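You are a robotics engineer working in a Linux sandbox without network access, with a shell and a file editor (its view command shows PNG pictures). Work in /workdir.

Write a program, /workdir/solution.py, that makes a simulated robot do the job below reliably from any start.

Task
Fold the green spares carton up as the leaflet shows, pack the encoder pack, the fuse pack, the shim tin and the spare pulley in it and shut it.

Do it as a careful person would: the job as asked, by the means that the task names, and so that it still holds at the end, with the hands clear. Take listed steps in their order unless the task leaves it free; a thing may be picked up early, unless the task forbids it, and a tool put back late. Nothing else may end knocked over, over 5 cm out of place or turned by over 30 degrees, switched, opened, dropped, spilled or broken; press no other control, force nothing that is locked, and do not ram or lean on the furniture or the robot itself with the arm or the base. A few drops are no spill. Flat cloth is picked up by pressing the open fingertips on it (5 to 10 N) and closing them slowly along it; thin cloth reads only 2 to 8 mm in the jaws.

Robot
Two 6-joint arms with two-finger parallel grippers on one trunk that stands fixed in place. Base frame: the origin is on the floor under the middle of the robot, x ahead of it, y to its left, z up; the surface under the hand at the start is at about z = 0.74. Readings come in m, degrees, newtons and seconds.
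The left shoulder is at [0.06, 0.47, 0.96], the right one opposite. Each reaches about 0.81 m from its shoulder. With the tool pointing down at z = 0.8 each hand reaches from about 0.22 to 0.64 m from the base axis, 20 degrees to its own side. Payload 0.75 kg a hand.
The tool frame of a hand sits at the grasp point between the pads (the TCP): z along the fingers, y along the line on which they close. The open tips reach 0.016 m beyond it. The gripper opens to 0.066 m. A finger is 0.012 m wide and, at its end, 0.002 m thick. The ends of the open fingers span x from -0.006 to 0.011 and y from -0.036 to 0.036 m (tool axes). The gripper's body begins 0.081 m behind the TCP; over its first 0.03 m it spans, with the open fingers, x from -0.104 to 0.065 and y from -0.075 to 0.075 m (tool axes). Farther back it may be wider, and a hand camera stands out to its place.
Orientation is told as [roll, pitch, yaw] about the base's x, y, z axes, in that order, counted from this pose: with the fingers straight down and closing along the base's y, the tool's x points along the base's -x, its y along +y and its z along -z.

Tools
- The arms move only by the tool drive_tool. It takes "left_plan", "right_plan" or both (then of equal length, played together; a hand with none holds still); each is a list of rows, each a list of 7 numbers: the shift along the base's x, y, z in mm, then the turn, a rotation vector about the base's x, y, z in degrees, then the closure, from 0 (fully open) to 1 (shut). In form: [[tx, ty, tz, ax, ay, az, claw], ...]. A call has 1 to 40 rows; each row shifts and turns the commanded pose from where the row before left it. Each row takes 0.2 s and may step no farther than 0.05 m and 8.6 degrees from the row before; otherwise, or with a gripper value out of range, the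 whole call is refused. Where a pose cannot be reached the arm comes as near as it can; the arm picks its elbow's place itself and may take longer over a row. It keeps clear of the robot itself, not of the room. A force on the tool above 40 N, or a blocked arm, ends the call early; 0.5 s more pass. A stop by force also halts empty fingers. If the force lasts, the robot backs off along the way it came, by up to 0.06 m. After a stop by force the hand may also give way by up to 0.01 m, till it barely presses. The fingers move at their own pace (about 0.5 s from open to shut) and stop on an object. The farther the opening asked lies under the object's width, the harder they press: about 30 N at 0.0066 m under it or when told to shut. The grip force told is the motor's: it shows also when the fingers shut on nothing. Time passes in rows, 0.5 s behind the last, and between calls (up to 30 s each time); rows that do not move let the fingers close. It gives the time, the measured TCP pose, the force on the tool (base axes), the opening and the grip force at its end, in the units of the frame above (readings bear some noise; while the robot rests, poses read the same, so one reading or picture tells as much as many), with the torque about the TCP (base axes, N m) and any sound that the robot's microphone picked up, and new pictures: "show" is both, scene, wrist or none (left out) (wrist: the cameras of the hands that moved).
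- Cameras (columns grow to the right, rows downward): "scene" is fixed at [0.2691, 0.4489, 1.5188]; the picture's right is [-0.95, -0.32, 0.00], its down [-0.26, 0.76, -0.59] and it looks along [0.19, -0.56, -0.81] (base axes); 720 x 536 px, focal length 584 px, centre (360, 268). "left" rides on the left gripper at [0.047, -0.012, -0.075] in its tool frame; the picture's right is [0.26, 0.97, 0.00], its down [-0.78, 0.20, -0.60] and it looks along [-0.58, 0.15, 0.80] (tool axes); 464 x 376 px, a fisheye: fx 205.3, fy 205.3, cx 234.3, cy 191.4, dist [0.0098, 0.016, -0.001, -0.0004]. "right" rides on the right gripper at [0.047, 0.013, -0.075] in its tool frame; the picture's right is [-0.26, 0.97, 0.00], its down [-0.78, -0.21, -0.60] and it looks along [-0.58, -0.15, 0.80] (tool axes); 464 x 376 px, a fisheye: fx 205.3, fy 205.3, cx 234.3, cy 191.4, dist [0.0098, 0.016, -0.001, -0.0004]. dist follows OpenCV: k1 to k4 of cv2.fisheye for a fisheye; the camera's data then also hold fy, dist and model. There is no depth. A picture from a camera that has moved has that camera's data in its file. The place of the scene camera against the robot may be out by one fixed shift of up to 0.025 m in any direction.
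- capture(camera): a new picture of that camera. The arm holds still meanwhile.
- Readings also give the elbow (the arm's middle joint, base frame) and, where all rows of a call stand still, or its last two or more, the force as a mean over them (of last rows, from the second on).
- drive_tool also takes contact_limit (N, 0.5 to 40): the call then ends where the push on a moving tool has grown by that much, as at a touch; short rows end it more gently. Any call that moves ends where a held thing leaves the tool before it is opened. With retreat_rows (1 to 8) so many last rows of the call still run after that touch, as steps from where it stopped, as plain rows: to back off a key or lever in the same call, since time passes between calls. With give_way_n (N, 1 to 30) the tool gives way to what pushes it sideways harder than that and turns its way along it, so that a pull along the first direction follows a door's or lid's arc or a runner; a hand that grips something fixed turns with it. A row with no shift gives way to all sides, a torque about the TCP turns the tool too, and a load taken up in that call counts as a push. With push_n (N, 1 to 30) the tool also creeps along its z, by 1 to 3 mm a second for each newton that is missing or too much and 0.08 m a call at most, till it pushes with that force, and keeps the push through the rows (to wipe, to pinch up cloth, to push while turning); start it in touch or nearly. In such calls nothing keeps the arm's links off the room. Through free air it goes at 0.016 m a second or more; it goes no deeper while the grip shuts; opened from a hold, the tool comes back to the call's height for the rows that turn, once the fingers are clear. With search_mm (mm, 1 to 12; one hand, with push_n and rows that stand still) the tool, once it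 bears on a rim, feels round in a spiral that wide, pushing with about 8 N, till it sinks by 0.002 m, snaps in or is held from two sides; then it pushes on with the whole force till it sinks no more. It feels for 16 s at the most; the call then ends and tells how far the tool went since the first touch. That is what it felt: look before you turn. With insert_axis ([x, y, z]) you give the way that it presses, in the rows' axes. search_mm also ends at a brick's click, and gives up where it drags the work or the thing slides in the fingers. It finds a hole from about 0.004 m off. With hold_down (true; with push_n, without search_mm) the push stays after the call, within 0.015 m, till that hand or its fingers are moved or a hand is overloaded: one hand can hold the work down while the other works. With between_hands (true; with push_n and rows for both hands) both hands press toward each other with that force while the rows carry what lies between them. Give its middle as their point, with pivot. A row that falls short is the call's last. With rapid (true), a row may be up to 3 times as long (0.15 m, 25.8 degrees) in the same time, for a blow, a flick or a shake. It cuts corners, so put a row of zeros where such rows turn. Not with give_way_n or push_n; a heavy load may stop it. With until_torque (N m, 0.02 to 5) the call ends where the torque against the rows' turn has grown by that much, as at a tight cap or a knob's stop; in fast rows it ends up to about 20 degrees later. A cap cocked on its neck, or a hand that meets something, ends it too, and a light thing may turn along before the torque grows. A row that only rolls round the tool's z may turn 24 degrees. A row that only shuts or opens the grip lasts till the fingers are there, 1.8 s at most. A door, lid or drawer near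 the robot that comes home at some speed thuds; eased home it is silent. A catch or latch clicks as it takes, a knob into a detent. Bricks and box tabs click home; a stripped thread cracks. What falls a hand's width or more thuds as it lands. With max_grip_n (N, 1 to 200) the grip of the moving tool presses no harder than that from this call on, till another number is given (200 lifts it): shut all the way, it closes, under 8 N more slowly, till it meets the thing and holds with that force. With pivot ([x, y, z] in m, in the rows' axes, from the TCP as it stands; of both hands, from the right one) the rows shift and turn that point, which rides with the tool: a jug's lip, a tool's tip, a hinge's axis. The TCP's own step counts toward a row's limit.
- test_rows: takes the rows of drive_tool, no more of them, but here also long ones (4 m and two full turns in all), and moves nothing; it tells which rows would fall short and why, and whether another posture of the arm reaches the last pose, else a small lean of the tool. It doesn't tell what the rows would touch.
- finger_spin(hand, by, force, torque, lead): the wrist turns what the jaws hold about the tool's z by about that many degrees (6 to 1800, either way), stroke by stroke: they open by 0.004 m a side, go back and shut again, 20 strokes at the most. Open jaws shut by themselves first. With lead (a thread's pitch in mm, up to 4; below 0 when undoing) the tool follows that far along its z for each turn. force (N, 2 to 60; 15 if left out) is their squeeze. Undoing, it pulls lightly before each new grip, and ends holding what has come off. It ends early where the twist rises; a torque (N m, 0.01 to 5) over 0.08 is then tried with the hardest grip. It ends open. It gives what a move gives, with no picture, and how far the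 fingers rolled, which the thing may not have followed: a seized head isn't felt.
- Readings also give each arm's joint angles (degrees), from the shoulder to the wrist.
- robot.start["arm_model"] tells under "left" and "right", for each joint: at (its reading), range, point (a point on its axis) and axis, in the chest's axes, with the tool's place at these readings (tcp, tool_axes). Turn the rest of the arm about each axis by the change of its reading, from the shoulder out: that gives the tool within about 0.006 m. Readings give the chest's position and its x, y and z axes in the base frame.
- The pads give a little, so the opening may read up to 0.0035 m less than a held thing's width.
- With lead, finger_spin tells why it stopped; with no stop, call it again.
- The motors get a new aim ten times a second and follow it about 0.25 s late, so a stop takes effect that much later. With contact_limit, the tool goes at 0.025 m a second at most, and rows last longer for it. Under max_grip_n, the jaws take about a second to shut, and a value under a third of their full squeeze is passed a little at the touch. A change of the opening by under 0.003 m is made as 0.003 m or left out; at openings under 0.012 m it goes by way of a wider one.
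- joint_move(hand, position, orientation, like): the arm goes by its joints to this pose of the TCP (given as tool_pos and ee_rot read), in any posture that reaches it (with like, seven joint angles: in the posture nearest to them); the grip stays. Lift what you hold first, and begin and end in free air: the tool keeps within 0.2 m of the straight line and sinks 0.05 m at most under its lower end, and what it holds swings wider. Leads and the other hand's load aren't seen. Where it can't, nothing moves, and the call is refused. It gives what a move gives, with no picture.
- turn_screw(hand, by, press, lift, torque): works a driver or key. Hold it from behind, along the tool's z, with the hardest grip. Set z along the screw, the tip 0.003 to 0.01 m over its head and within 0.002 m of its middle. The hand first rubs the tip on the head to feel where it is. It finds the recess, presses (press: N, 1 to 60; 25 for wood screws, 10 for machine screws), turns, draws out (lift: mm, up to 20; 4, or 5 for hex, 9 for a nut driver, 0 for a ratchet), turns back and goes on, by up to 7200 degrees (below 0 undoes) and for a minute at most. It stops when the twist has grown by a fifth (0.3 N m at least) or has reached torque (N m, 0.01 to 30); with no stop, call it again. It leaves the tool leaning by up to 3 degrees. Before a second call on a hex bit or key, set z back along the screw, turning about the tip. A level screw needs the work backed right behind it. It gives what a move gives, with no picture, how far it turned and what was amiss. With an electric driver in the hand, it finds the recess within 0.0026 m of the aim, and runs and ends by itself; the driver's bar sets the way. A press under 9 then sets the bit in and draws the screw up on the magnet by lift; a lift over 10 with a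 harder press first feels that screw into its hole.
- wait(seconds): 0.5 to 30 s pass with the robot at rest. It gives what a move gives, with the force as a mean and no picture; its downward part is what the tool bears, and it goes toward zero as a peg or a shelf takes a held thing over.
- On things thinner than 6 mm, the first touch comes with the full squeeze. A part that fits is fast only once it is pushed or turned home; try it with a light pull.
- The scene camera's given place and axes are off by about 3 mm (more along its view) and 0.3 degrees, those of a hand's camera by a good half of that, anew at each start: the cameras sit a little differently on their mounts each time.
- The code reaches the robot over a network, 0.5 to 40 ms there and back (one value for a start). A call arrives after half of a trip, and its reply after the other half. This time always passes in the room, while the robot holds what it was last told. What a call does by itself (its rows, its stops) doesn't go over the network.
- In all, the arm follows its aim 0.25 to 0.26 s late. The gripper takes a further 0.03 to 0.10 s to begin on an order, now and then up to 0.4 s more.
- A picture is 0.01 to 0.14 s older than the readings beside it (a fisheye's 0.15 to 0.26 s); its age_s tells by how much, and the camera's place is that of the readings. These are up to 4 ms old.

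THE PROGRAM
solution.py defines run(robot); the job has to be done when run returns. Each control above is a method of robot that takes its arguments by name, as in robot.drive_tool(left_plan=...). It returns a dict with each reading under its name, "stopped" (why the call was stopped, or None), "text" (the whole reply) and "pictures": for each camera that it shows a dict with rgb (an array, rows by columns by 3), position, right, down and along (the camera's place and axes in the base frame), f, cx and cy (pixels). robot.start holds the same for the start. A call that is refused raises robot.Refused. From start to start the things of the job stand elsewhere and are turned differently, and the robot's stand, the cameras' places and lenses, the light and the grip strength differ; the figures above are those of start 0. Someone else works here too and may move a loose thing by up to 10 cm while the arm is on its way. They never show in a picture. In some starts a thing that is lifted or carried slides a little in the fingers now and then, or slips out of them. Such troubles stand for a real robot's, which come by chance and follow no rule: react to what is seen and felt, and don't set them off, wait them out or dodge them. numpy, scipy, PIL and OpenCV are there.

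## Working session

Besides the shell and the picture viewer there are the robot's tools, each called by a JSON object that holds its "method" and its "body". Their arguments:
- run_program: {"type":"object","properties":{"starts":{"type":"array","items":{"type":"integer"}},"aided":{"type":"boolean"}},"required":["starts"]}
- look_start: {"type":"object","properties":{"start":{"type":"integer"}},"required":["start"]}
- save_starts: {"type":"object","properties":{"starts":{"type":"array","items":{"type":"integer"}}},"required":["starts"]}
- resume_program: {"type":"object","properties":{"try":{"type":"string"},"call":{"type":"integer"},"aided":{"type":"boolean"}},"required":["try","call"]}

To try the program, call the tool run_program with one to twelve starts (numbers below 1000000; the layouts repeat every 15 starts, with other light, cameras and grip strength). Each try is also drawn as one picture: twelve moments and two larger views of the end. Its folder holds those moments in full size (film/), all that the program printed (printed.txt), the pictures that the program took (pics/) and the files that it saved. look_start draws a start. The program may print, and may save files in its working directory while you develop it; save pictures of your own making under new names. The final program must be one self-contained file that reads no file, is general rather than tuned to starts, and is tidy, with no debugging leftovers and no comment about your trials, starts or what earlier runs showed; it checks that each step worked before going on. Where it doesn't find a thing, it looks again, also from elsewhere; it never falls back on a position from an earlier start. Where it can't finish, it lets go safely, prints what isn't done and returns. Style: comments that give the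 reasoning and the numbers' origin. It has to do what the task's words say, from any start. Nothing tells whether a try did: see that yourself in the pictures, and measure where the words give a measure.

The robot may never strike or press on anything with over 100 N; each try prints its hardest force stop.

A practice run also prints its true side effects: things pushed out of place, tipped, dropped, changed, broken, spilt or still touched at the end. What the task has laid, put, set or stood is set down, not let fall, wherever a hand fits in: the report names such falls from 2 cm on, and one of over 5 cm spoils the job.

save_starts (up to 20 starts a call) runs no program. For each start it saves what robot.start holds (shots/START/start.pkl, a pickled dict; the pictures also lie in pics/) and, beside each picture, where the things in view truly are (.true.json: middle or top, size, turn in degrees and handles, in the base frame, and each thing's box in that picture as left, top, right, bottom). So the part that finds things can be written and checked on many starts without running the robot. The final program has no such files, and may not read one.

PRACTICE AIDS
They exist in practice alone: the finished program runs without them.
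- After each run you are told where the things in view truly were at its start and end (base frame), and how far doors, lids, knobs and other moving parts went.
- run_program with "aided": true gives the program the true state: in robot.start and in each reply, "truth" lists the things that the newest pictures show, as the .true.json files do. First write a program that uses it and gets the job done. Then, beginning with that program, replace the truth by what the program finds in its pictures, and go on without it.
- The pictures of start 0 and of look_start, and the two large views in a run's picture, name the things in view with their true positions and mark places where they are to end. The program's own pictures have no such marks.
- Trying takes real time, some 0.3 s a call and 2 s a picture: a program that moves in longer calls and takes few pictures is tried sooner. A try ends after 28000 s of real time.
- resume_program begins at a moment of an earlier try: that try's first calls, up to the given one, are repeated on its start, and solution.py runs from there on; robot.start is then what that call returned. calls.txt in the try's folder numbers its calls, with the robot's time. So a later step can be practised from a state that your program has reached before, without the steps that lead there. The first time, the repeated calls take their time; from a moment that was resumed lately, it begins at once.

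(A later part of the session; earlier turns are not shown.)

```bash
cd /workdir; wc -l src/*.py; cat src/a_model.py
```

```text
   211 src/a_model.py
   270 src/b_vision.py
   170 src/c_items.py
   383 src/d_arm.py
   319 src/e_table.py
   278 src/f_front.py
   190 src/g_back.py
   218 src/h_shut.py
    82 src/i_run.py
   150 src/z_debug.py
  2271 total
"""Folds the green spares carton up, packs the four spares in it and shuts it.

Units are mm, degrees and newtons. Work on the carton is planned in its own frame: the
origin is on the table under the middle of the base, u points to the lid, v to the left
and z up. Whatever is done on both sides is written for the left and mirrored.

The arms are soft, their readings are some mm off and their force readings are mostly
friction. So a hand looks at the carton before it touches it, from the attitude it will
work in, and forces are set through the joints' stiffness instead of being read.
"""
from collections import namedtuple
from contextlib import suppress
from functools import partial
from itertools import product, takewhile

import cv2
import numpy as np
from scipy.spatial.transform import Rotation

TABLE = 740.  # height of the table top, from the task
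CARD = 3.     # thickness of the card


class Trouble(Exception):
    """A step has not worked; the text says what was seen or felt."""


# ---------------------------------------------------------------- geometry

def V(*a):
    return np.array(a, float)


def sind(a):
    return np.sin(np.radians(a))


def cosd(a):
    return np.cos(np.radians(a))


def norm(a):
    return np.linalg.norm(a, axis=-1)


def turn(vector):
    """Rotation matrix of a rotation vector."""
    v = np.radians(np.array(vector, float))
    a = np.sqrt(v @ v)
    if a < 1e-12:
        return np.eye(3)
    x, y, z = v / a
    K = np.array([[0, -z, y], [z, 0, -x], [-y, x, 0]])
    return np.eye(3) + np.sin(a) * K + (1 - np.cos(a)) * K @ K


def rotvec(R):
    return np.degrees(Rotation.from_matrix(R).as_rotvec())


def rx(a):
    return turn((a, 0, 0))


def ry(a):
    return turn((0, a, 0))


def rz(a):
    return turn((0, 0, a))


def lean_and_yaw(R):
    """A rotation as a turn about z followed by a lean; the four numbers blend without wrapping."""
    yaw = np.degrees(np.arctan2(R[1, 0] - R[0, 1], R[0, 0] + R[1, 1]))
    return np.r_[rotvec(R @ rz(-yaw)), yaw]


def wrap(a, period=360):
    return (a + period / 2) % period - period / 2


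UP = V(0, 0, 1)


# ---------------------------------------------------------------- the carton

def mirrored(outline):
    return [(u, -v) for u, v in outline][::-1]


def symmetric(half):
    return half + mirrored(half)


# The blank's outline and creases, measured in wrist pictures of it lying flat.
SIDE = [(-58.2, 91.5), (58.2, 91.5), (58.2, 135.3), (-58.2, 135.3)]
FRONT_EAR = [(-58.2, 94.6), (-58.2, 133.3), (-95, 133.3), (-114.2, 124.3), (-114.2, 94.6)]
BACK_EAR = [(58.2, 94.6), (108.2, 94.6), (108.2, 124.3), (90, 133.3), (58.2, 133.3)]
WING = [(110.5, 87.3), (210.9, 87.3), (197.3, 123.5), (149.5, 123.5), (135, 116.2),
        (122, 107.3), (114, 98.3)]
INNER = [(-152.8, 32), (-156.1, 34), (-156.1, 68), (-152.8, 70), (-152.8, 87.7), (-111.4, 89.3)]

# Every crease is at 0 degrees in the flat blank and at 90 in the shut carton.
Panel = namedtuple('Panel', 'parent hinge axis outline')
PANELS = {
    'base': Panel(None, None, None, symmetric([(-61.5, 91.5), (61.5, 91.5)])),
    'left side': Panel('base', (0, 91.5), (1, 0), SIDE),
    'right side': Panel('base', (0, -91.5), (-1, 0), mirrored(SIDE)),
    'left front ear': Panel('left side', (-58.2, 0), (0, 1), FRONT_EAR),
    'right front ear': Panel('right side', (-58.2, 0), (0, 1), mirrored(FRONT_EAR)),
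    'left back ear': Panel('left side', (58.2, 0), (0, -1), BACK_EAR),
    'right back ear': Panel('right side', (58.2, 0), (0, -1), mirrored(BACK_EAR)),
    'front wall': Panel('base', (-61.5, 0), (0, 1), symmetric([(-104.5, 93), (-61.5, 93)])),
    'wall top': Panel('front wall', (-104.5, 0), (0, 1),
                      symmetric([(-111.4, 89.3), (-104.5, 89.3)])),
    'inner wall': Panel('wall top', (-111.4, 0), (0, 1), symmetric(INNER)),
    'back wall': Panel('base', (61.5, 0), (0, -1), symmetric([(61.5, 91.8), (104.8, 91.8)])),
    'lid': Panel('back wall', (104.8, 0), (0, -1), symmetric([(104.8, 88.7), (218, 88.7)])),
    'left wing': Panel('lid', (0, 87.3), (1, 0), WING),
    'right wing': Panel('lid', (0, -87.3), (-1, 0), mirrored(WING)),
    'tuck': Panel('lid', (218, 0), (0, -1), symmetric([(218, 83.2), (252.8, 72)])),
}
NAMES = list(PANELS)
CREASES = NAMES[1:]


def placed(angles):
    """Rotation and shift that take each panel from the flat blank to its folded place."""
    out = {'base': (np.eye(3), np.zeros(3))}
    for name in CREASES:
        panel = PANELS[name]
        R, t = out[panel.parent]
        hinge = V(*panel.hinge, CARD / 2)
        Q = turn(V(*panel.axis, 0) * angles.get(name, 0))
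        out[name] = R @ Q, t + R @ (hinge - Q @ hinge)
    return out


def family(name):
    """Indices of a panel and of all that hang on it."""
    return [NAMES.index(name)] + [i for n in CREASES if PANELS[n].parent == name
                                  for i in family(n)]


def draw_blank():
    """Map of the flat blank in half millimetres, holding each panel's index."""
    labels = np.full((600, 900), -1, 'i2')
    for i in reversed(range(len(NAMES))):
        mask = np.zeros(labels.shape, 'u1')
        corners = (np.array(PANELS[NAMES[i]].outline) + [180, 150]) * 32
        cv2.fillPoly(mask, [np.round(corners).astype('i4')], 1, shift=4)
        labels[mask > 0] = i
    return labels


LABELS = draw_blank()


def panel_at(uv):
    k = np.round((uv + [180, 150]) * 2).clip(0, [899, 599]).astype(int)
    return LABELS[k[..., 1], k[..., 0]]


def panel_edges():
    """Points every 3 mm round each panel: their places, their outward normals, their panels
    and the crease they lie on (0 for a cut edge)."""
    found = []
    for i, name in enumerate(NAMES):
        a = np.array(PANELS[name].outline, float)
        b = np.roll(a, -1, 0)
        sense = np.sign(np.sum(a[:, 0] * b[:, 1] - a[:, 1] * b[:, 0]))
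        for A, B in zip(a, b):
            along = (B - A) / norm(B - A)
            out = V(along[1], -along[0]) * sense
            for s in np.arange(2.5, norm(B - A) - 2, 3):
                beyond = panel_at(A + along * s + 0.9 * out)
                found.append((*(A + along * s), *out, 0, i, 0 if beyond < 0 else max(i, beyond)))
    for v in np.r_[35:68:3, -35:-68:-3]:  # the two slots in the base
        found += [(-57.7, v, 1, 0, 0, 0, 0), (-53, v, -1, 0, 0, 0, 0)]
    found = np.array(found)
    return found[:, :2], found[:, 2:5], *found[:, 5:].T.astype(int)


def dense(outline):
    """An outline in short pieces, for a fisheye bends long ones."""
    corners = np.c_[outline, np.zeros(len(outline))]
    return np.vstack([np.linspace(a, b, int(norm(b - a) / 8) + 1, endpoint=False)
                      for a, b in zip(corners, np.roll(corners, -1, 0))])


EDGE_AT, EDGE_OUT, EDGE_PANEL, EDGE_CREASE = panel_edges()
OUTLINES = [dense(panel.outline) for panel in PANELS.values()]


class Carton:
    """Where the carton stands (x, y, yaw) and how far each crease is folded."""

    def __init__(self, pose, angles=None):
        self.pose = np.array(pose, float)
        self.angles = dict(angles or dict.fromkeys(CREASES, 0.))

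    def copy(self):
        return Carton(self.pose, self.angles)

    def panels(self):
        """All panels' rotations and shifts in the base frame."""
        R, t = (np.array(a) for a in zip(*placed(self.angles).values()))
        Q = rz(self.pose[2])
        return Q @ R, t @ Q.T + V(*self.pose[:2], TABLE)
```

```bash
cd /workdir; cat src/b_vision.py
```

```text
# ---------------------------------------------------------------- seeing the carton

def project(cam, points):
    """Pixels of base-frame points in a wrist camera (OpenCV's fisheye model)."""
    x, y, z = np.moveaxis((points - cam['at']) @ cam['axes'], -1, 0)
    r = np.hypot(x, y) + 1e-9
    t = np.arctan2(r, z)
    t2, k = np.minimum(t * t, 3), cam['dist']
    s = t * (1 + t2 * (k[0] + t2 * (k[1] + t2 * (k[2] + t2 * k[3])))) / r
    return np.stack([x * s * cam['f'] + cam['cx'], y * s * cam['fy'] + cam['cy']], -1)


def sample(image, pixels):
    """An image's values at any array of pixels; 0 outside it."""
    flat = pixels.reshape(-1, 2).astype('f4')
    grid = np.resize(flat, (len(flat) // 1000 + 1, 1000, 2))
    out = cv2.remap(image, grid, None, cv2.INTER_LINEAR)
    return out.reshape(-1, *image.shape[2:])[:len(flat)].reshape(*pixels.shape[:-1], *image.shape[2:])


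def square(size):
    return np.ones((size, size), 'u1')


class View:
    """A wrist picture. `fix` is the shift and turn (about the TCP) from where the hand is
    read to where it truly is; `trust` is how far off that may be."""

    def __init__(self, picture, tcp, mount=0, fix=(0,) * 6, trust=(5, 5, 5, 3, 3, 3)):
        self.picture, self.tcp, self.mount = picture, tcp, mount
        self.guess, self.fix, self.trust = V(*fix), V(*fix), V(*trust)
        self.rgb = cv2.GaussianBlur(picture['rgb'].astype('f4'), (0, 0), 0.8)
        r, g, b = cv2.split(self.rgb)
        self.bright = r + g + b
        # The table has more red than green and the card more green than red, in any light.
        self.contrast = g - r
        green = self.contrast / (self.bright + 30)
        level = np.median(green[green > 0.06]) if (green > 0.06).sum() > 200 else 0.15
        self.green = green / np.float32(level)
        # The arms are dark and colourless; what they cover tells nothing.
        self.warm = (r - b) / (self.bright + 30)
        shade = self.bright / np.percentile(self.bright, 80)
        self.dark = ((self.green < 0.35) & (shade < np.where(self.warm < 0.13, 0.55, 0.3))).astype('u1')
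        covered = cv2.dilate(cv2.morphologyEx(self.dark, cv2.MORPH_OPEN, square(5)), square(7))
        self.free = np.pad(1 - covered[3:-3, 3:-3], 3).astype('f4')

    def hide(self, corners):
        """Leaves out what lies behind a convex thing."""
        cv2.fillConvexPoly(self.free, cv2.convexHull(project(self.camera(), corners).astype('i4')), 0)

    def camera(self):
        p, R = self.picture, turn(self.fix[3:])
        at = self.tcp + self.fix[:3] + R @ (p['position'] * 1000 + self.mount - self.tcp)
        return dict(p, at=at, axes=R @ np.c_[p['right'], p['down'], p['along']])


def cast(R, t, eye, points):
    """How far along each ray from the eye to a point (1 = at it) the first panel lies."""
    nearest = np.full(len(points), np.inf)
    for i in range(len(NAMES)):
        e, d = R[i].T @ (eye - t[i]), (points - eye) @ R[i]
        for face in (0, CARD):
            s = (face - e[2]) / (d[:, 2] + 1e-9)
            hit = (s > 0) & (s < nearest) & (panel_at(e[:2] + s[:, None] * d[:, :2]) == i)
            nearest[hit] = s[hit]
    return nearest


Edges = namedtuple('Edges', 'flat panel pixel normal weight')


def visible_edges(carton, view, panels=range(len(NAMES))):
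    """The edge points that should show in a view as green against something else."""
    (R, t), cam = carton.panels(), view.camera()
    folded = [i for i in panels if carton.angles.get(NAMES[i], 90) > 30]  # with 0, for cut edges
    eye, k = cam['at'], np.isin(EDGE_PANEL, panels) & np.isin(EDGE_CREASE, folded)
    if carton.angles['inner wall'] > 30:  # the slots are filled
        k &= (EDGE_PANEL > 0) | (EDGE_CREASE > 0) | (abs(EDGE_AT[:, 1]) > 80) | (EDGE_AT[:, 0] > 0)
    i = EDGE_PANEL[k]
    upper = (np.sum(R[:, :, 2] * (eye - t), 1) > CARD / 2)[i]  # the face turned to the eye
    flat = np.c_[EDGE_AT[k], CARD * upper]
    P = np.einsum('nij,nj->ni', R[i], flat) + t[i]
    out = np.einsum('nij,nj->ni', R[i], EDGE_OUT[k])
    face = R[i][:, :, 2] * np.where(upper, 1, -1)[:, None]
    along, pixel = np.cross(out, face), project(cam, P)
    tangent = project(cam, P + along) - pixel
    length = norm(tangent) + 1e-9
    normal = tangent[:, ::-1] * [1, -1] / length[:, None]
    breadth = np.sum((pixel - project(cam, P - out)) * normal, 1)
    normal *= np.sign(breadth)[:, None]
    cut_shows = np.sum((project(cam, P - CARD * face) - pixel) * normal, 1) > 1  # it is brown
    cut_shows &= EDGE_CREASE[k] == 0
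    distance = norm(P - eye)
    scale = distance / cam['f']
    past = np.cross(along, P - eye)
    past *= (np.sign(np.sum(past * out, 1)) / norm(past) * (1.5 * scale + 0.5))[:, None]
    ok = (((1 - cast(R, t, eye, P - 1.2 * out)) * distance < 2) & (abs(breadth) * scale > 0.12)
          & (np.isinf(cast(R, t, eye, P + past)) | cut_shows) & (sample(view.free, pixel) > 0.99))
    return Edges(flat[ok], i[ok], pixel[ok], normal[ok], np.minimum(1.5 * length[ok], 1))


def profile(view, edges, reach):
    """Across each edge point, every half pixel: how surely (0 to 1) and how sharply the
    green ends there, and the offsets."""
    offsets = np.arange(-reach - 2, reach + 2.01, 0.5)
    line = edges.pixel[:, None] + edges.normal[:, None] * offsets[:, None]
    green, contrast = sample(view.green, line), sample(view.contrast, line)
    drop = green[:, :-8] - green[:, 8:]
    ok = (green[:, :-8] > 0.5) & (sample(view.free, line)[:, 4:-4] > 0.99)
    sharp = (contrast[:, 2:-6] - contrast[:, 6:-2]) * ok * (drop > 0.3)
    return np.clip(1.5 * drop, 0, 1) * ok, sharp, offsets[4:-4]


def support(carton, view):
    """Weight of the edge points that should show, and of those that do."""
    edges = visible_edges(carton, view)
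    return edges.weight.sum(), edges.weight @ profile(view, edges, 2)[0].max(1)


def peaks(values, offsets):
    """Place of each row's highest value, between the samples, and that value."""
    k = values.argmax(1).clip(1, len(offsets) - 2)
    a, b, c = (values[np.arange(len(k)), k + j] for j in (-1, 0, 1))
    inside = values.argmax(1) == k
    step = np.clip(0.5 * (a - c) / np.minimum(a - 2 * b + c, -1e-3), -0.5, 0.5)
    return offsets[k] + step * (offsets[1] - offsets[0]), b * inside


def solve(misses, x, guess, trust, weight, reach):
    """Robust least squares on misses(x), in pixels, with a prior on x."""
    r = misses(x)
    J = np.stack([(r - misses(x + 0.01 * d)) / 0.01 for d in np.eye(len(x))], 1)
    for power in (1, 1, 2, 2):
        w = weight / (1 + (r / (0.3 * reach)) ** 2) ** power / (2 * max(1, reach / 4) ** 2)
        H = J.T @ (J * w[:, None]) + np.diag(trust ** -2.)
        x = x + np.linalg.solve(H, J.T @ (w * r) - (x - guess) / trust ** 2)
        r = misses(x)
    return x


def fit(carton, view, guess, pose_trust, angle_trust, reaches, leave_out=()):
    """Moves the carton's pose, the given creases and the view's fix till the edges match."""
    names = list(angle_trust)
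    panels = [i for i in range(len(NAMES)) if i not in leave_out]
    x = np.r_[carton.pose, view.fix, [carton.angles[n] for n in names]]
    x0 = np.r_[guess.pose, view.guess, [guess.angles[n] for n in names]]
    trust = np.r_[pose_trust, view.trust, list(angle_trust.values())]
    for reach in reaches:
        edges = visible_edges(carton, view, panels)
        _, sharp, offsets = profile(view, edges, reach)
        shift, height = peaks(sharp * np.exp(-0.5 * (offsets / (reach + 1)) ** 2 * (reach > 4)), offsets)
        found = edges.pixel + edges.normal * shift[:, None]

        def misses(x):
            carton.pose, view.fix = x[:3], x[3:9]
            carton.angles.update(zip(names, x[9:]))
            R, t = carton.panels()
            P = np.einsum('nij,nj->ni', R[edges.panel], edges.flat) + t[edges.panel]
            return np.sum((found - project(view.camera(), P)) * edges.normal, 1)

        x = solve(misses, x, x0, trust, edges.weight * (height > 4), reach)


def draw(carton, view):
    """Where the model has green in a view: on the panels, but not on their brown cut edges."""
    (R, t), cam = carton.panels(), view.camera()
    image = np.zeros(view.green.shape, 'u1')

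    def pixels(points):
        return np.round(project(cam, points) * 8).astype('i4')

    for i, outline in enumerate(OUTLINES):
        for face in (0, CARD):
            cv2.fillPoly(image, [pixels((outline + face * UP) @ R[i].T + t[i])], 1, shift=3)
    middle = np.einsum('nij,nj->ni', R[EDGE_PANEL], np.c_[EDGE_AT, 0 * EDGE_PANEL + CARD / 2]) + t[EDGE_PANEL]
    out, face = np.einsum('nij,nj->ni', R[EDGE_PANEL], EDGE_OUT), R[EDGE_PANEL, :, 2]
    shows = ((np.sum(out * (cam['at'] - middle), 1) > 0.3 * norm(cam['at'] - middle))
             & (cast(R, t, cam['at'], middle + out) > 1) & (EDGE_CREASE == 0))
    corners = [middle + 1.5 * a * np.cross(out, face) + 1.2 * b * face for a, b in ((1, 1), (1, -1), (-1, -1), (-1, 1))]
    for patch in pixels(np.stack(corners, 1)[shows]):
        cv2.fillConvexPoly(image, patch, 0, shift=3)
    return image


def scan(carton, view, name, low, high):
    """Sets a crease to the angle between low and high that the picture bears out best. It
    leaves the expected angle only for more than a pixel of evidence to the degree."""
    trial, seen = carton.copy(), (2 * view.green.clip(0, 1) - 1) * view.free

    def score(angle):
        trial.angles[name] = angle
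        return np.sum(draw(trial, view) * seen) - abs(angle - carton.angles[name])

    rough = max(np.arange(low, high + 0.1, 2.5), key=score)
    carton.angles[name] = max(rough + V(-1, 0, 1), key=score)


def search(carton, views, spans):
    """Coarse search for the carton within spans (x, y, yaw) of its pose: seen from where
    the cameras are, its panels have to be green and a band of table round it must not be."""
    folded = placed(carton.angles)
    grid = np.mgrid[-176:260:14, -147:148:14].reshape(2, -1).T.astype(float)
    on = np.array([folded[NAMES[i]][0] @ V(*p, CARD) + folded[NAMES[i]][1]
                   for p, i in zip(grid, panel_at(grid)) if i >= 0])
    gap = norm(grid[:, None] - on[:, :2]).min(1)
    off = np.c_[grid, 0 * gap][(gap > 12) & (gap < 32)]
    points, sign = np.r_[on, off], np.r_[np.ones(len(on)), -np.ones(len(off))]
    images = [(cv2.GaussianBlur((2 * v.green.clip(0, 1) - 1) * v.free, (0, 0), 2), v.camera())
              for v in views]
    for steps in ((12, 12, 6), (3, 3, 2)):
        xs, ys, yaws = (c + np.arange(-s, s + 1, d) for c, s, d in zip(carton.pose, spans, steps))
        places = np.stack(np.meshgrid(xs, ys, [TABLE]), -1).reshape(-1, 1, 3)
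        scores = np.array([sum(sample(image, project(cam, places + points @ rz(yaw).T)) @ sign
                               for image, cam in images) for yaw in yaws])
        i, j = np.unravel_index(scores.argmax(), scores.shape)
        carton.pose, spans = V(*places[j, 0, :2], yaws[i]), steps


def locate(carton, view, pose_trust, unsure=()):
    """The carton as a view shows it, starting from what is known, or None if the picture does
    not bear it out. `unsure` gives the range of each crease that may have changed."""
    found, guess = carton.copy(), carton.copy()
    view.fix = view.guess.copy()
    skipped = [i for name in unsure for i in family(name)]
    bent = {n: 2.5 for n in CREASES if abs(found.angles[n]) > 1 and NAMES.index(n) not in skipped}
    fit(found, view, guess, pose_trust, bent, (20, 14, 9, 6, 4, 3, 2), skipped)
    if unsure:
        for name in unsure:
            scan(found, view, name, *unsure[name])
            guess.angles[name] = found.angles[name]
        bent = {n: 2.5 for n in CREASES if abs(found.angles[n]) > 1}
        fit(found, view, guess, pose_trust, bent, (5, 3, 2))
    expected, seen = support(found, view)
    view.match = seen / (expected + 15)
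    return found if view.match > 0.5 else None


# The fingers' outline near the tips, measured in wrist pictures: for each straight edge its
# start (y from the jaw), its direction, a way out of the finger and the stretch used.
FINGER_LINES = [
    ((-1.44, 0, 16), (-0.305, 0.07, -1), (-1, 0, 0), range(3, 36, 2)),
    ((8.21, 2, 16), (0.206, 0.412, -1), (1, 1, 0), range(3, 36, 2)),
    ((0, 0, 15.35), (1, 0, 0), (0, 0, 1), range(7)),
]


def finger_edges(width):
    rows = [np.array([V(*start) + V(0, width / 2, 0) + s * V(*along), along, out]) * [1, side, 1]
            for side in (1, -1) for start, along, out, stretch in FINGER_LINES for s in stretch]
    return np.moveaxis(rows, 1, 0)


def mount_error(view, R, width):
    """How far (tool axes) a wrist camera sits from its given place, by its own fingertips."""
    cam = view.camera()
    at, along, out = (a @ R.T for a in finger_edges(width))
    at, x = at + view.tcp, np.zeros(3)
    for reach in (10, 6, 3, 2):
        pixel = project(cam, at - R @ x)
        normal = (project(cam, at - R @ x + along) - pixel)[:, ::-1] * [1, -1]
        normal *= (np.sign(np.sum((project(cam, at - R @ x + out) - pixel) * normal, 1)) / norm(normal))[:, None]
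        offsets = np.arange(-reach - 1, reach + 1.01, 0.5)
        bright = sample(view.bright, pixel[:, None] + normal[:, None] * offsets[:, None])
        shift, height = peaks(bright[:, 4:] - bright[:, :-4], offsets[2:-2])
        found = pixel + normal * shift[:, None]
        x = solve(lambda x: np.sum((found - project(cam, at - R @ x)) * normal, 1),
                  x, np.zeros(3), np.full(3, 2.), height > 25, reach)
    return x
```

```bash
cd /workdir; cat src/c_items.py src/d_arm.py
```

```text
# ---------------------------------------------------------------- seeing the spares

# Length, width and height, measured in the pictures; what is as long as wide is round.
ITEMS = {'encoder pack': (54, 38, 18), 'fuse pack': (50, 34, 18),
         'shim tin': (40, 40, 18), 'spare pulley': (39, 39, 17)}

# The part of the table that the arms work on, as a map with a cell every CELL mm.
CELL = 1.5
MAP = np.moveaxis(np.mgrid[200:710:CELL, -460:460:CELL], 0, -1)


def cell(xy):
    k = np.round((np.asarray(xy)[..., :2] - MAP[0, 0]) / CELL).astype(int).clip(0, np.array(MAP.shape[:2]) - 1)
    return k[..., 0], k[..., 1]


def disc(diameter):
    return cv2.getStructuringElement(cv2.MORPH_ELLIPSE, (int(diameter / CELL) | 1,) * 2)


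def colours(view):
    """Masks of each item's colour, of what is 'flat' (table or card) and of what is 'seen' (not
    behind an arm). Colours are taken against the table's, which takes out the camera's cast."""
    r, g, b = cv2.split(view.rgb)
    red, yellow = (r - g) / (view.bright + 15), (g - b) / (view.bright + 15)
    wood = (red > 0.02) & (red < 0.13) & (yellow > 0.04) & (yellow < 0.18)
    wood &= view.bright > 0.5 * np.percentile(view.bright, 80)
    if wood.sum() < 500:
        raise Trouble('the table is not in view')
    red, yellow = red - np.median(red[wood]), yellow - np.median(yellow[wood])
    light = view.bright / np.median(view.bright[wood])
    card = (red < -0.12) & (yellow > -0.11) & (view.green > 0.5)
    dark = (light < 0.5) & (abs(red + 0.04) < 0.06) & (yellow > -0.16) & (yellow < -0.02) | (light < 0.15)
    dark &= view.green < 0.5  # not the shade in the carton
    _, parts, sizes, _ = cv2.connectedComponentsWithStats(cv2.morphologyEx(dark.astype('u1'), cv2.MORPH_OPEN, square(3)))
    arms = (parts > 0) & (sizes[parts, cv2.CC_STAT_AREA] > 12000)  # they join the dark rim
    seen = cv2.dilate(arms.astype('u1'), square(5)) == 0
    return {'encoder pack': (yellow < -0.16) & (red < -0.08),
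            'fuse pack': (yellow > 0.09) & (abs(red) < 0.07),
            'shim tin': seen & (light > 0.45) & (yellow < -0.04) & (yellow > -0.15) & (red < -0.02) & ~card,
            'spare pulley': seen & dark & (view.green < 0.25),
            'tray': (yellow > 0.09) | (red > 0.1),
            'flat': card | (abs(red) < 0.04) & (abs(yellow) < 0.05) & ~dark,
            'seen': seen}


def from_above(view, mask, z):
    """A mask laid on the map, as if all that it shows lay at height z over the table."""
    pixels = project(view.camera(), np.dstack([MAP, np.full(MAP.shape[:2], TABLE + z)]))
    return (sample(mask.astype('f4'), pixels) > 0.5).astype('u1')


def match_outline(outline, size, eye, top):
    """Place and yaw of the block or drum whose outline, thrown from the eye on the plane of its
    top, is most like a convex outline; and how far they still differ (mm)."""
    length, width, height = size
    angles = np.arange(0, 360, 10)
    ways = np.c_[cosd(angles), sind(angles)]
    reach = (outline @ ways.T).max(0)
    shrink = (eye[2] - top) / (eye[2] - top + height)  # the foot is farther from the eye
    A, fits = np.c_[ways, np.ones(len(ways))], []
    for yaw in np.arange(0, 180, 2) if length > width else [0]:
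        half = ((length * abs(cosd(angles - yaw)) + width * abs(sind(angles - yaw))) / 2
                if length > width else width / 2)
        x = np.r_[outline.mean(0), 0]
        for _ in range(3):
            rim = ways @ x[:2] + half
            miss = reach - x[2] - np.maximum(rim, shrink * rim + (1 - shrink) * ways @ eye[:2])
            x = x + np.linalg.lstsq(A, miss, rcond=None)[0]
        fits.append((np.hypot(miss.std(), x[2] / 2), x[0], x[1], yaw))
    misfit, *pose = min(fits)
    return V(*pose), misfit


def find_item(view, masks, name, near=None, within=np.inf, floor=0):
    """x, y and yaw of an item, or None. Of the patches of its colour the best shaped counts."""
    size = ITEMS[name]
    patch = from_above(view, masks[name], floor + size[2])
    patch = cv2.morphologyEx(patch, cv2.MORPH_OPEN, square(2))
    patch = cv2.morphologyEx(patch, cv2.MORPH_CLOSE, disc(16 if name == 'shim tin' else 7))  # over the print
    best = (5. if floor else 3., None)  # in the carton, shade and fingers cut into the outline
    for contour in cv2.findContours(patch, cv2.RETR_EXTERNAL, cv2.CHAIN_APPROX_SIMPLE)[0]:
        hull = cv2.convexHull(contour)
        area = cv2.contourArea(hull)
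        if 0.5 < area * CELL ** 2 / (size[0] * size[1]) < 2.2 and cv2.contourArea(contour) > 0.75 * area:
            pose, misfit = match_outline(MAP[hull[:, 0, 1], hull[:, 0, 0]], size, view.camera()['at'],
                                         TABLE + floor + size[2])
            if misfit < best[0] and (near is None or norm(pose[:2] - near[:2]) < within):
                best = misfit, pose
    view.misfit = best[0]
    return best[1]


def footprint(pose, size, grow=0):
    """Points round an item's foot."""
    length, width, _ = size
    a = np.arange(0, 360, 30)
    rim = np.c_[cosd(a), sind(a)]
    rim = (np.sign(rim) if length > width else rim) * (V(length, width) / 2 + grow)
    return pose[:2] + rim @ rz(pose[2])[:2, :2].T


def paint(image, outline):
    rows, columns = cell(outline)
    cv2.fillPoly(image, [np.c_[columns, rows].astype('i4')], 1)


def room_round(taken):
    """Each cell's distance from the nearest one that is taken."""
    return cv2.distanceTransform((taken == 0).astype('u1'), cv2.DIST_L2, 5) * CELL


class Table:
    """Where the items lie and what else stands on the table."""

    def __init__(self):
        self.items, self.packed = {}, {}
        self.seen, self.flat, self.trays = np.zeros((3, *MAP.shape[:2]), 'u1')

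    def take_in(self, view, side):
        """Adds a view from above by the hand on that side. Returns the items it shows."""
        masks, shown = colours(view), []
        flat = masks['flat'].astype('u1')
        for name, size in ITEMS.items():
            pose = None if name in self.packed else find_item(view, masks, name)
            if pose is None:
                continue
            corners = [(*p, TABLE + z) for p in footprint(pose, size, 5) for z in (0, size[2])]
            cv2.fillConvexPoly(flat, cv2.convexHull(project(view.camera(), np.array(corners)).astype('i4')), 1)
            moved = name not in self.items or norm(pose[:2] - self.items[name][:2]) > 30
            if moved or side * pose[1] > 0:  # a hand judges best what it will pick up
                self.items[name] = pose
            shown.append(name)
        self.seen |= from_above(view, masks['seen'], 0)
        self.flat |= from_above(view, flat & masks['seen'], 0)  # parallax hides a different strip each time
        self.trays |= from_above(view, masks['tray'] & masks['seen'], 15)
        return shown

    def standing(self):
        """What stands about, without the thin rim of the card."""
        return cv2.morphologyEx(self.seen & (1 - self.flat), cv2.MORPH_OPEN, disc(9))

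    def tall(self):
        """Whatever stands within reach and is not one of the low yellow and red trays."""
        trays = cv2.morphologyEx(cv2.morphologyEx(self.trays, cv2.MORPH_OPEN, disc(5)), cv2.MORPH_CLOSE, disc(60))
        within = (MAP[..., 0] > self.edge() + 40) & (MAP[..., 0] < 610)
        return cv2.morphologyEx(self.standing() & (room_round(trays) > 20) & within, cv2.MORPH_OPEN, disc(20))

    def taken(self, but):
        taken = self.standing()
        for name, pose in self.items.items():
            if name != but:
                paint(taken, footprint(pose, ITEMS[name]))
        return taken

    def edge(self):
        """x of the table's near edge."""
        middle = abs(MAP[0, :, 1]) < 330
        floor = self.standing()[:80, middle].sum(1) > 0.5 * self.seen[:80, middle].sum(1)
        return MAP[np.flatnonzero(np.r_[True, floor])[-1], 0, 0]

    def station(self, pose, near, far, right, left):
        """The pose nearest to the given one that has so much free table on each side."""
        x, xs, ys = max(pose[0], self.edge() + near), MAP[:, 0, 0], MAP[0, :, 1]
        lane = self.standing()[(xs > x - near + 20) & (xs < x + far)].sum(0)
        y = min(pose[1] + np.arange(-60, 61, 5),
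                key=lambda y: lane[(ys > y - right) & (ys < y + left)].sum() + 2 * abs(y - pose[1]))
        return V(x, y, pose[2])


# ---------------------------------------------------------------- the arms

DOWN = np.diag([-1., 1, -1])  # the tool's axes with the fingers down, closing along y
OPEN = 66.
BETWEEN, LOWER = V(3, 0, 16), V(3, OPEN / 2, 16)  # between the fingertips; the near one, open
# Links and ranges as in robot.start['arm_model'], whose third joint never moves.
UPPER_ARM, FOREARM, HAND = V(60, 0, 300), 300., 200.
LOWEST, HIGHEST = V(-172, -101, 16, -172, -102, -172), V(172, 68, 175, 172, 123, 172)
# Measured by pressing on the table (N m/rad) and by reversing each joint (degrees).
STIFFNESS = V(67, 270, 210, 40, 110, 10)
SLACK = V(0.12, 0.68, 0.44, 0.11, 0.19, 0.12)


def forward(shoulder, q):
    upper = rz(q[0]) @ ry(q[1])
    lower = upper @ ry(q[2])
    R = lower @ rz(q[3]) @ ry(q[4]) @ rz(q[5])
    return shoulder + upper @ UPPER_ARM + FOREARM * lower[:, 2] + HAND * R[:, 2], R


def inverse(shoulder, p, R, near):
    """Joint angles for a pose, the nearest to `near`. Out of reach, the elbow is straight."""
    wrist = p - HAND * R[:, 2] - shoulder
    upper, kink = norm(UPPER_ARM), np.arctan2(UPPER_ARM[0], UPPER_ARM[2])
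    bend = np.arccos(np.clip((wrist @ wrist - upper ** 2 - FOREARM ** 2) / (2 * upper * FOREARM), -1, 1))
    pitch = (np.arctan2(norm(wrist[:2]), wrist[2]) - kink
             - np.arctan2(FOREARM * np.sin(bend), upper + FOREARM * np.cos(bend)))
    arm = np.degrees([np.arctan2(wrist[1], wrist[0]), pitch, bend + kink])
    M = (rz(arm[0]) @ ry(arm[1] + arm[2])).T @ R
    q = np.r_[arm, np.degrees([np.arctan2(M[1, 2], M[0, 2]), np.arccos(np.clip(M[2, 2], -1, 1)),
                               np.arctan2(M[2, 1], -M[2, 0])])]
    flipped = q * [1, 1, 1, 1, -1, 1] + [0, 0, 0, 180, 0, 180]
    return near + min((wrap(q - near), wrap(flipped - near)), key=lambda d: abs(d).sum())


def in_range(q):
    return bool(np.all((q > LOWEST) & (q < HIGHEST)))


class To:
    """A point on a hand's way: where its tip is, how it is turned from fingers-down, how wide
    it is open (None: as before) and the force it exerts there."""

    def __init__(self, at=None, R=None, width=None, force=(0, 0, 0)):
        self.at, self.R, self.width, self.force = at, R, width, V(*force)


class Frame:
    """Upright axes on the table, mirrored left to right if side is -1."""

    def __init__(self, pose=(0, 0, 0), side=1):
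        self.origin, self.mirror = V(*pose[:2], TABLE), np.diag([1., side, 1])
        self.axes = rz(pose[2]) @ self.mirror


def jacobian(shoulder, q, tip):
    """What a degree of each joint does to a point of the tool (mm, base axes) and to the
    tool's attitude (degrees, its own axes)."""
    p, R = forward(shoulder, q)
    moved = [forward(shoulder, q + d) for d in np.eye(6) * 0.01]
    return np.stack([np.r_[P - p + (Q - R) @ tip, np.degrees((R.T @ Q)[[2, 0, 1], [1, 2, 0]])]
                     for P, Q in moved], 1) / 0.01


class Lag:
    """How far an arm stops short of its aim, learnt by a Kalman filter as it moves. Each joint
    lags by its slack (friction) in the sense it last moved in, by its sag under gravity and by
    some 0.2 degrees that hold only near a posture. The last six figures are the shift and turn
    from the aim as counted here to the robot's own, which is never told."""

    def __init__(self):
        self.sense = np.zeros(6)
        self.x = np.r_[SLACK, 0, -1.4, np.zeros(16)]
        self.P = np.diag(np.r_[0.2 * SLACK, 0.1, 0.7, 0.5, 0.1, 0.3, 0.1, [0.2] * 6, np.zeros(6)] ** 2)

    def lose_aim(self, shoulder, q):
        """At the start and after a stop, the robot's aim is what keeps the arm where it is."""
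        self.sense[:], self.x[18:] = 0, 0
        self.x[18:21] = self.aim(shoulder, q, 0)[0] - forward(shoulder, q)[0]
        self.P[18:], self.P[:, 18:] = 0, 0
        self.P[18:, 18:] = np.diag([4, 4, 6, 1, 1, 0.5]) ** 2

    def follow(self, change):
        self.sense = np.clip(self.sense + change / 0.1, -1, 1)
        keep = np.ones(24)
        keep[12:18] = np.exp(-norm(change) / 30)
        self.x *= keep
        self.P = self.P * np.outer(keep, keep) + np.diag(1 - keep ** 2) * 0.2 ** 2

    def terms(self, q):
        forearm = sind(q[1] + q[2])
        levers = 1, (sind(q[1] + 11) + forearm) / 1.4, forearm, 1, 1, 1
        return np.c_[np.diag(self.sense), np.diag(levers), np.eye(6)]

    def aim(self, shoulder, q, load):
        p, R = forward(shoulder, q + self.terms(q) @ self.x[:18] + load)
        return p - self.x[18:21], R @ turn(-self.x[21:])

    def learn(self, shoulder, q, aim):
        aimed = inverse(shoulder, aim[0] + self.x[18:21], aim[1] @ turn(self.x[21:]), q)
        k = abs(self.sense) == 1
        miss = (aimed - q - self.terms(q) @ self.x[:18])[k].clip(-3, 3)
        H = np.c_[self.terms(q), -np.linalg.inv(jacobian(shoulder, q, np.zeros(3)))][k]
        noise = V(0.1, 0.15, 0.15, 0.3, 0.15, 0.3)[k]
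        gain = self.P @ H.T @ np.linalg.inv(H @ self.P @ H.T + np.diag(noise ** 2))
        self.x += gain @ miss
        self.P -= gain @ H @ self.P


class Arm:
    """Turns a way for the fingertip into rows that allow for friction, load and sag."""

    def __init__(self, name, side, reading):
        self.name, self.side, self.shoulder = name, side, V(60, 470 * side, 960)
        self.frame, self.tip, self.lag, self.load = Frame(), BETWEEN, Lag(), None
        self.mount, self.fixes, self.fix, self.hold_fix = np.zeros(3), [], np.zeros(6), None
        self.q = V(-55 * side, 20, 75, 0, 85, -55 * side)
        self.read(reading)
        self.width = self.opening
        self.restart()

    def read(self, reading):
        angles = reading[self.name + '_ee_rot']
        self.pose = (np.array(reading[self.name + '_tool_pos']) * 1000,
                     Rotation.from_euler('xyz', angles, degrees=True).as_matrix() @ DOWN)
        self.opening = reading[self.name + '_width'] * 1000

    def restart(self):
        self.aim = self.goal = self.pose
        self.q, self.force = self.joints(self.pose), np.zeros(3)
        self.lag.lose_aim(self.shoulder, self.q)

    def settle(self):
        """Makes where the hand is its goal. No joint has to move then, so none lags."""
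        self.goal, self.q, self.lag.sense[:] = self.pose, self.joints(self.pose), 0

    def set_out(self, push=(0, 0, 0)):
        """Friction will act against the way still to go from here, and against a push (mm)."""
        self.q = self.joints((self.pose[0] - self.frame.axes @ push, self.pose[1]))

    def joints(self, pose):
        return inverse(self.shoulder, *pose, self.q)

    def as_read(self, at, R):
        """The reading at which the tip truly is at `at` and the tool truly turned by R."""
        f = self.frame
        R = f.axes @ R @ f.mirror @ DOWN
        return f.origin + f.axes @ at - R @ f.mirror @ self.tip - self.fix[:3], turn(-self.fix[3:]) @ R

    def as_true(self, p, R):
        f, R = self.frame, turn(self.fix[3:]) @ R
        return f.axes.T @ (p + self.fix[:3] + R @ f.mirror @ self.tip - f.origin), f.axes.T @ R @ DOWN @ f.mirror

    @property
    def at(self):
        return self.as_true(*self.pose)[0]

    def levers(self):
        """Metres that the tip moves, in the frame's axes, for a radian of each joint."""
        J = jacobian(self.shoulder, self.q, self.frame.mirror @ self.tip)
        return self.frame.axes.T @ np.degrees(J[:3]) / 1000

    def spring(self):
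        """The tip's stiffness in N/mm."""
        J = self.levers()
        return np.linalg.inv(J / STIFFNESS @ J.T) / 1000

    def make_up(self, force, at, axes=(1, 1, 1)):
        """`force`, grown by most of what the tip still lacks to get to `at` along the given axes."""
        return np.clip(force + 0.6 * self.spring() @ ((at - self.at) * axes) * axes, -9, 9)

    def sway(self, at):
        """The same for the waist alone, which is soft and has next to no friction."""
        lever = self.levers()[:, 0]
        return 0.8 * STIFFNESS[0] * lever * (lever @ (at - self.at) / 1000) / (lever @ lever) ** 2

    def path(self, way, step, swing):
        (p, R), width, force = self.as_true(*self.goal), self.width, self.force
        path, Q = [], self.frame.mirror @ self.frame.axes  # the wrist's roll counts from straight ahead
        for to in way:
            P = p if to.at is None else V(*to.at)
            a = lean_and_yaw(Q @ R)
            by = 0 * a if to.R is None else lean_and_yaw(Q @ to.R) - a
            width = width if to.width is None else to.width
            n = int(max(norm(P - p) / step, norm(by) / swing, norm(to.force - force) / 5) + 0.999) or 1
            path += [(p + (P - p) * s, Q.T @ turn((a + by * s)[:3]) @ rz((a + by * s)[3]), width,
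                      force + (to.force - force) * s) for s in np.arange(1, n + 1) / n]
            p, R, _, force = path[-1]
        return path

    def check(self, path):
        q = self.q
        for at, R, _, _ in path:
            before, q = q, inverse(self.shoulder, *self.as_read(at, R), q)
            if np.any((q < np.minimum(LOWEST, before - 0.5)) | (q > np.maximum(HIGHEST, before + 0.5))):
                raise Trouble(f'the {self.name} arm cannot reach')

    def row(self, at, R, width, force):
        """The row that takes the hand on to one point of a path."""
        self.goal, self.width, self.force = self.as_read(at, R), width, force
        q = self.joints(self.goal)
        self.lag.follow(q - self.q)
        self.q = q
        p, R = self.lag.aim(self.shoulder, q, np.degrees(force @ self.levers() / STIFFNESS))
        shift, by = p - self.aim[0], rotvec(R @ self.aim[1].T)
        share = 1 / max(1, norm(shift) / 49, norm(by) / 8.5)  # the limits of a row
        self.aim = self.aim[0] + share * shift, turn(share * by) @ self.aim[1]
        return [float(x) for x in (*(share * shift), *(share * by), np.clip(1 - width / OPEN, 0, 1))]

    def learn(self):
        """To be called at rest in free air."""
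        self.q = self.joints(self.pose)
        self.lag.learn(self.shoulder, self.q, self.aim)


class Stopped(Trouble):
    """The robot has ended a move early."""


class Bot:
    """The robot and what is known of the table. `near` is the arm on the side that the frame
    calls left and does the work; `far` mostly holds the carton."""

    def __init__(self, robot):
        self.robot = robot
        self.arms = Arm('left', 1, robot.start), Arm('right', -1, robot.start)
        self.table, self.carton, self.holder, self.place = Table(), None, None, None
        self.clicked = False
        self.use(1)

    def use(self, side, on_carton=False):
        self.side, self.on_carton = side, on_carton
        self.near, self.far = self.arms[::side]
        for arm in self.arms:
            arm.frame = Frame(self.carton.pose if on_carton else (0, 0, 0), side)

    def mine(self, name):
        """The full name of the near arm's 'side', 'wing', ..."""
        return f'{self.near.name} {name}'

    def note(self, reading):
        for arm in self.arms:
            arm.read(reading)
        self.clicked |= 'click' in reading['text']
        if reading['stopped']:
            for arm in self.arms:
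                arm.restart()
            raise Stopped(reading['stopped'])
        for arm in self.arms:
            if f'{arm.name} hand out of reach' in reading['text']:
                arm.restart()
                raise Trouble(f'the {arm.name} hand has not got where it was sent')
        return reading['text']

    def pinch(self, arm, way, what):
        """Shuts a hand on the double front wall. The jaws are sometimes late."""
        self.move(**self.way(arm, way), step=12, rest=4, max_grip_n=200)
        if arm.opening > 11:
            self.wait(1.5)
        if not 4 < arm.opening < 14:
            raise Trouble(f'the {what} is not in the fingers')

    def wait(self, seconds):
        return self.note(self.robot.wait(seconds=seconds))

    def move(self, near=(), far=(), step=25, swing=6, rest=0, **options):
        """Plays ways for one or both hands, then `rest` rows of standing still."""
        paths = {arm: arm.path(way, step, swing) for arm, way in ((self.near, near), (self.far, far)) if way}
        rows, text = max(map(len, paths.values())) + rest, ''
        for arm, path in paths.items():
            arm.check(path)
            path += [path[-1]] * (rows - len(path))
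        for i in range(0, rows, 40):
            plans = {arm.name + '_plan': [arm.row(*point) for point in path[i:i + 40]]
                     for arm, path in paths.items()}
            try:
                reading = self.robot.drive_tool(**plans, **options)
            except self.robot.Refused as refusal:
                reading = dict(self.robot.wait(seconds=0.5), stopped=str(refusal))
            text += self.note(reading)
        return text

    def glide(self, near=(), far=(), within=None, step=40):
        """A move through free air, corrected till the tips are `within` mm of their goals."""
        for _ in range(3):
            self.move(near, far, step=step, swing=7.5, rest=2)
            for arm, way in ((self.near, near), (self.far, far)):
                if way:
                    arm.learn()
            near, far = ([To()] if way and within and norm(arm.at - arm.as_true(*arm.goal)[0]) > within else ()
                         for arm, way in ((self.near, near), (self.far, far)))
            if not near and not far:
                return

    def way(self, arm, way):
        """`way` as the argument that move and glide take for that arm."""
        return {'near' if arm is self.near else 'far': way}

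    def view(self, arm):
        """A picture from a hand at rest. Its fix is expected near the mean of the last ones:
        it changes by some 3 mm and a degree with the posture."""
        picture = self.robot.capture(camera=arm.name)['pictures'][arm.name]
        tcp, R = arm.pose
        if arm.fixes:
            fix = np.mean(arm.fixes[-6:], 0) * [0.8, 0.8, 1, 1, 1, 0.9]  # or it drifts with the carton's pose
            return View(picture, tcp, R @ arm.mount, fix, (4, 4, 3, 2, 2, 1.5))
        return View(picture, tcp, R @ arm.mount, arm.fix, (7, 7, 5, 3, 3, 3))

    def look(self, arm, moved=True, unsure=()):
        """Finds the carton from where a hand is, and with it that hand's fix. `moved` tells that
        it may have been touched since it was last seen. Returns the view."""
        view = self.view(arm)
        if arm.load:
            view.hide(arm.pose[0] + np.array(list(product((-30, 34), (-22, 22), (0, 24)))) @ arm.pose[1].T + view.fix[:3])
        found = locate(self.carton, view, (6, 6, 3) if moved else (1, 1, 0.5), unsure)
        if found is None:
            shifted = self.carton.copy()
            search(shifted, [view], (108, 108, 30))
            found = locate(shifted, view, (20, 20, 6), unsure)
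        if found is None:
            raise Trouble('the carton does not look as expected')
        self.carton, arm.fix = found, view.fix
        arm.fixes.append(view.fix)
        if self.holder:
            self.holder.anchor = self.holder.arm.pose[0]
        self.use(self.side, self.on_carton)
        return view

    def approach(self, arm, way, moved=True, unsure=()):
        """Goes along a way that ends near the carton and looks; again if that was not there."""
        for _ in range(3):
            self.glide(**self.way(arm, way))
            goal = arm.as_true(*arm.goal)[0]
            view = self.look(arm, moved, unsure)
            if norm(arm.as_true(*arm.goal)[0] - goal) < 20:
                return view
            way, moved = way[-1:], True
        raise Trouble('the carton is not where it was seen')

    def servo(self, way, extra=(0, 0, 0), axes=(1, 1, 1), again=0, **options):
        """Takes the near hand through points in touch with the card. After each, `extra` force
        is added for what it still falls short along the given axes (the waist yields 5 mm to a
        newton), and the holder is braced against the push. Returns that force."""
        extra = V(*extra) * axes
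        for to in way + way[-1:] * again:
            force, at, far = to.force + extra, to.at, ()
            if self.holder:
                at, far = at + self.holder.drift(), [To(force=self.holder.force(force))]
            for last in (False, False, True):
                self.near.set_out()
                try:
                    self.move([To(at, to.R, to.width, force)], far, **options)
                    break
                except Stopped as stop:  # card that slides between the fingers counts as lost
                    if last or 'left the tool' not in str(stop):
                        raise
            extra = self.near.make_up(extra, at, axes)
            if self.holder:
                self.holder.brace()
        return extra


class Holder:
    """A hand that holds the carton where it has got hold of it."""

    def __init__(self, arm, press, grip):
        """It presses down with one force and can bear the other sideways."""
        self.arm, self.press, self.grip = arm, -press * UP, grip
        self.anchor, self.extra = arm.pose[0], np.zeros(3)

    def force(self, push):
        """The table's friction takes about half of a push on the carton."""
        along = self.extra - 0.5 * push * [1, 1, 0]
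        return self.press + along / max(1, norm(along) / self.grip)

    def drift(self):
        """How far the carton has been pushed along with the hand."""
        return self.arm.frame.axes.T @ (self.arm.pose[0] - self.anchor) * [1, 1, 0]

    def brace(self):
        self.extra[:2] = np.clip(self.extra - 0.5 * self.arm.spring() @ self.drift(), -8, 8)[:2]
```

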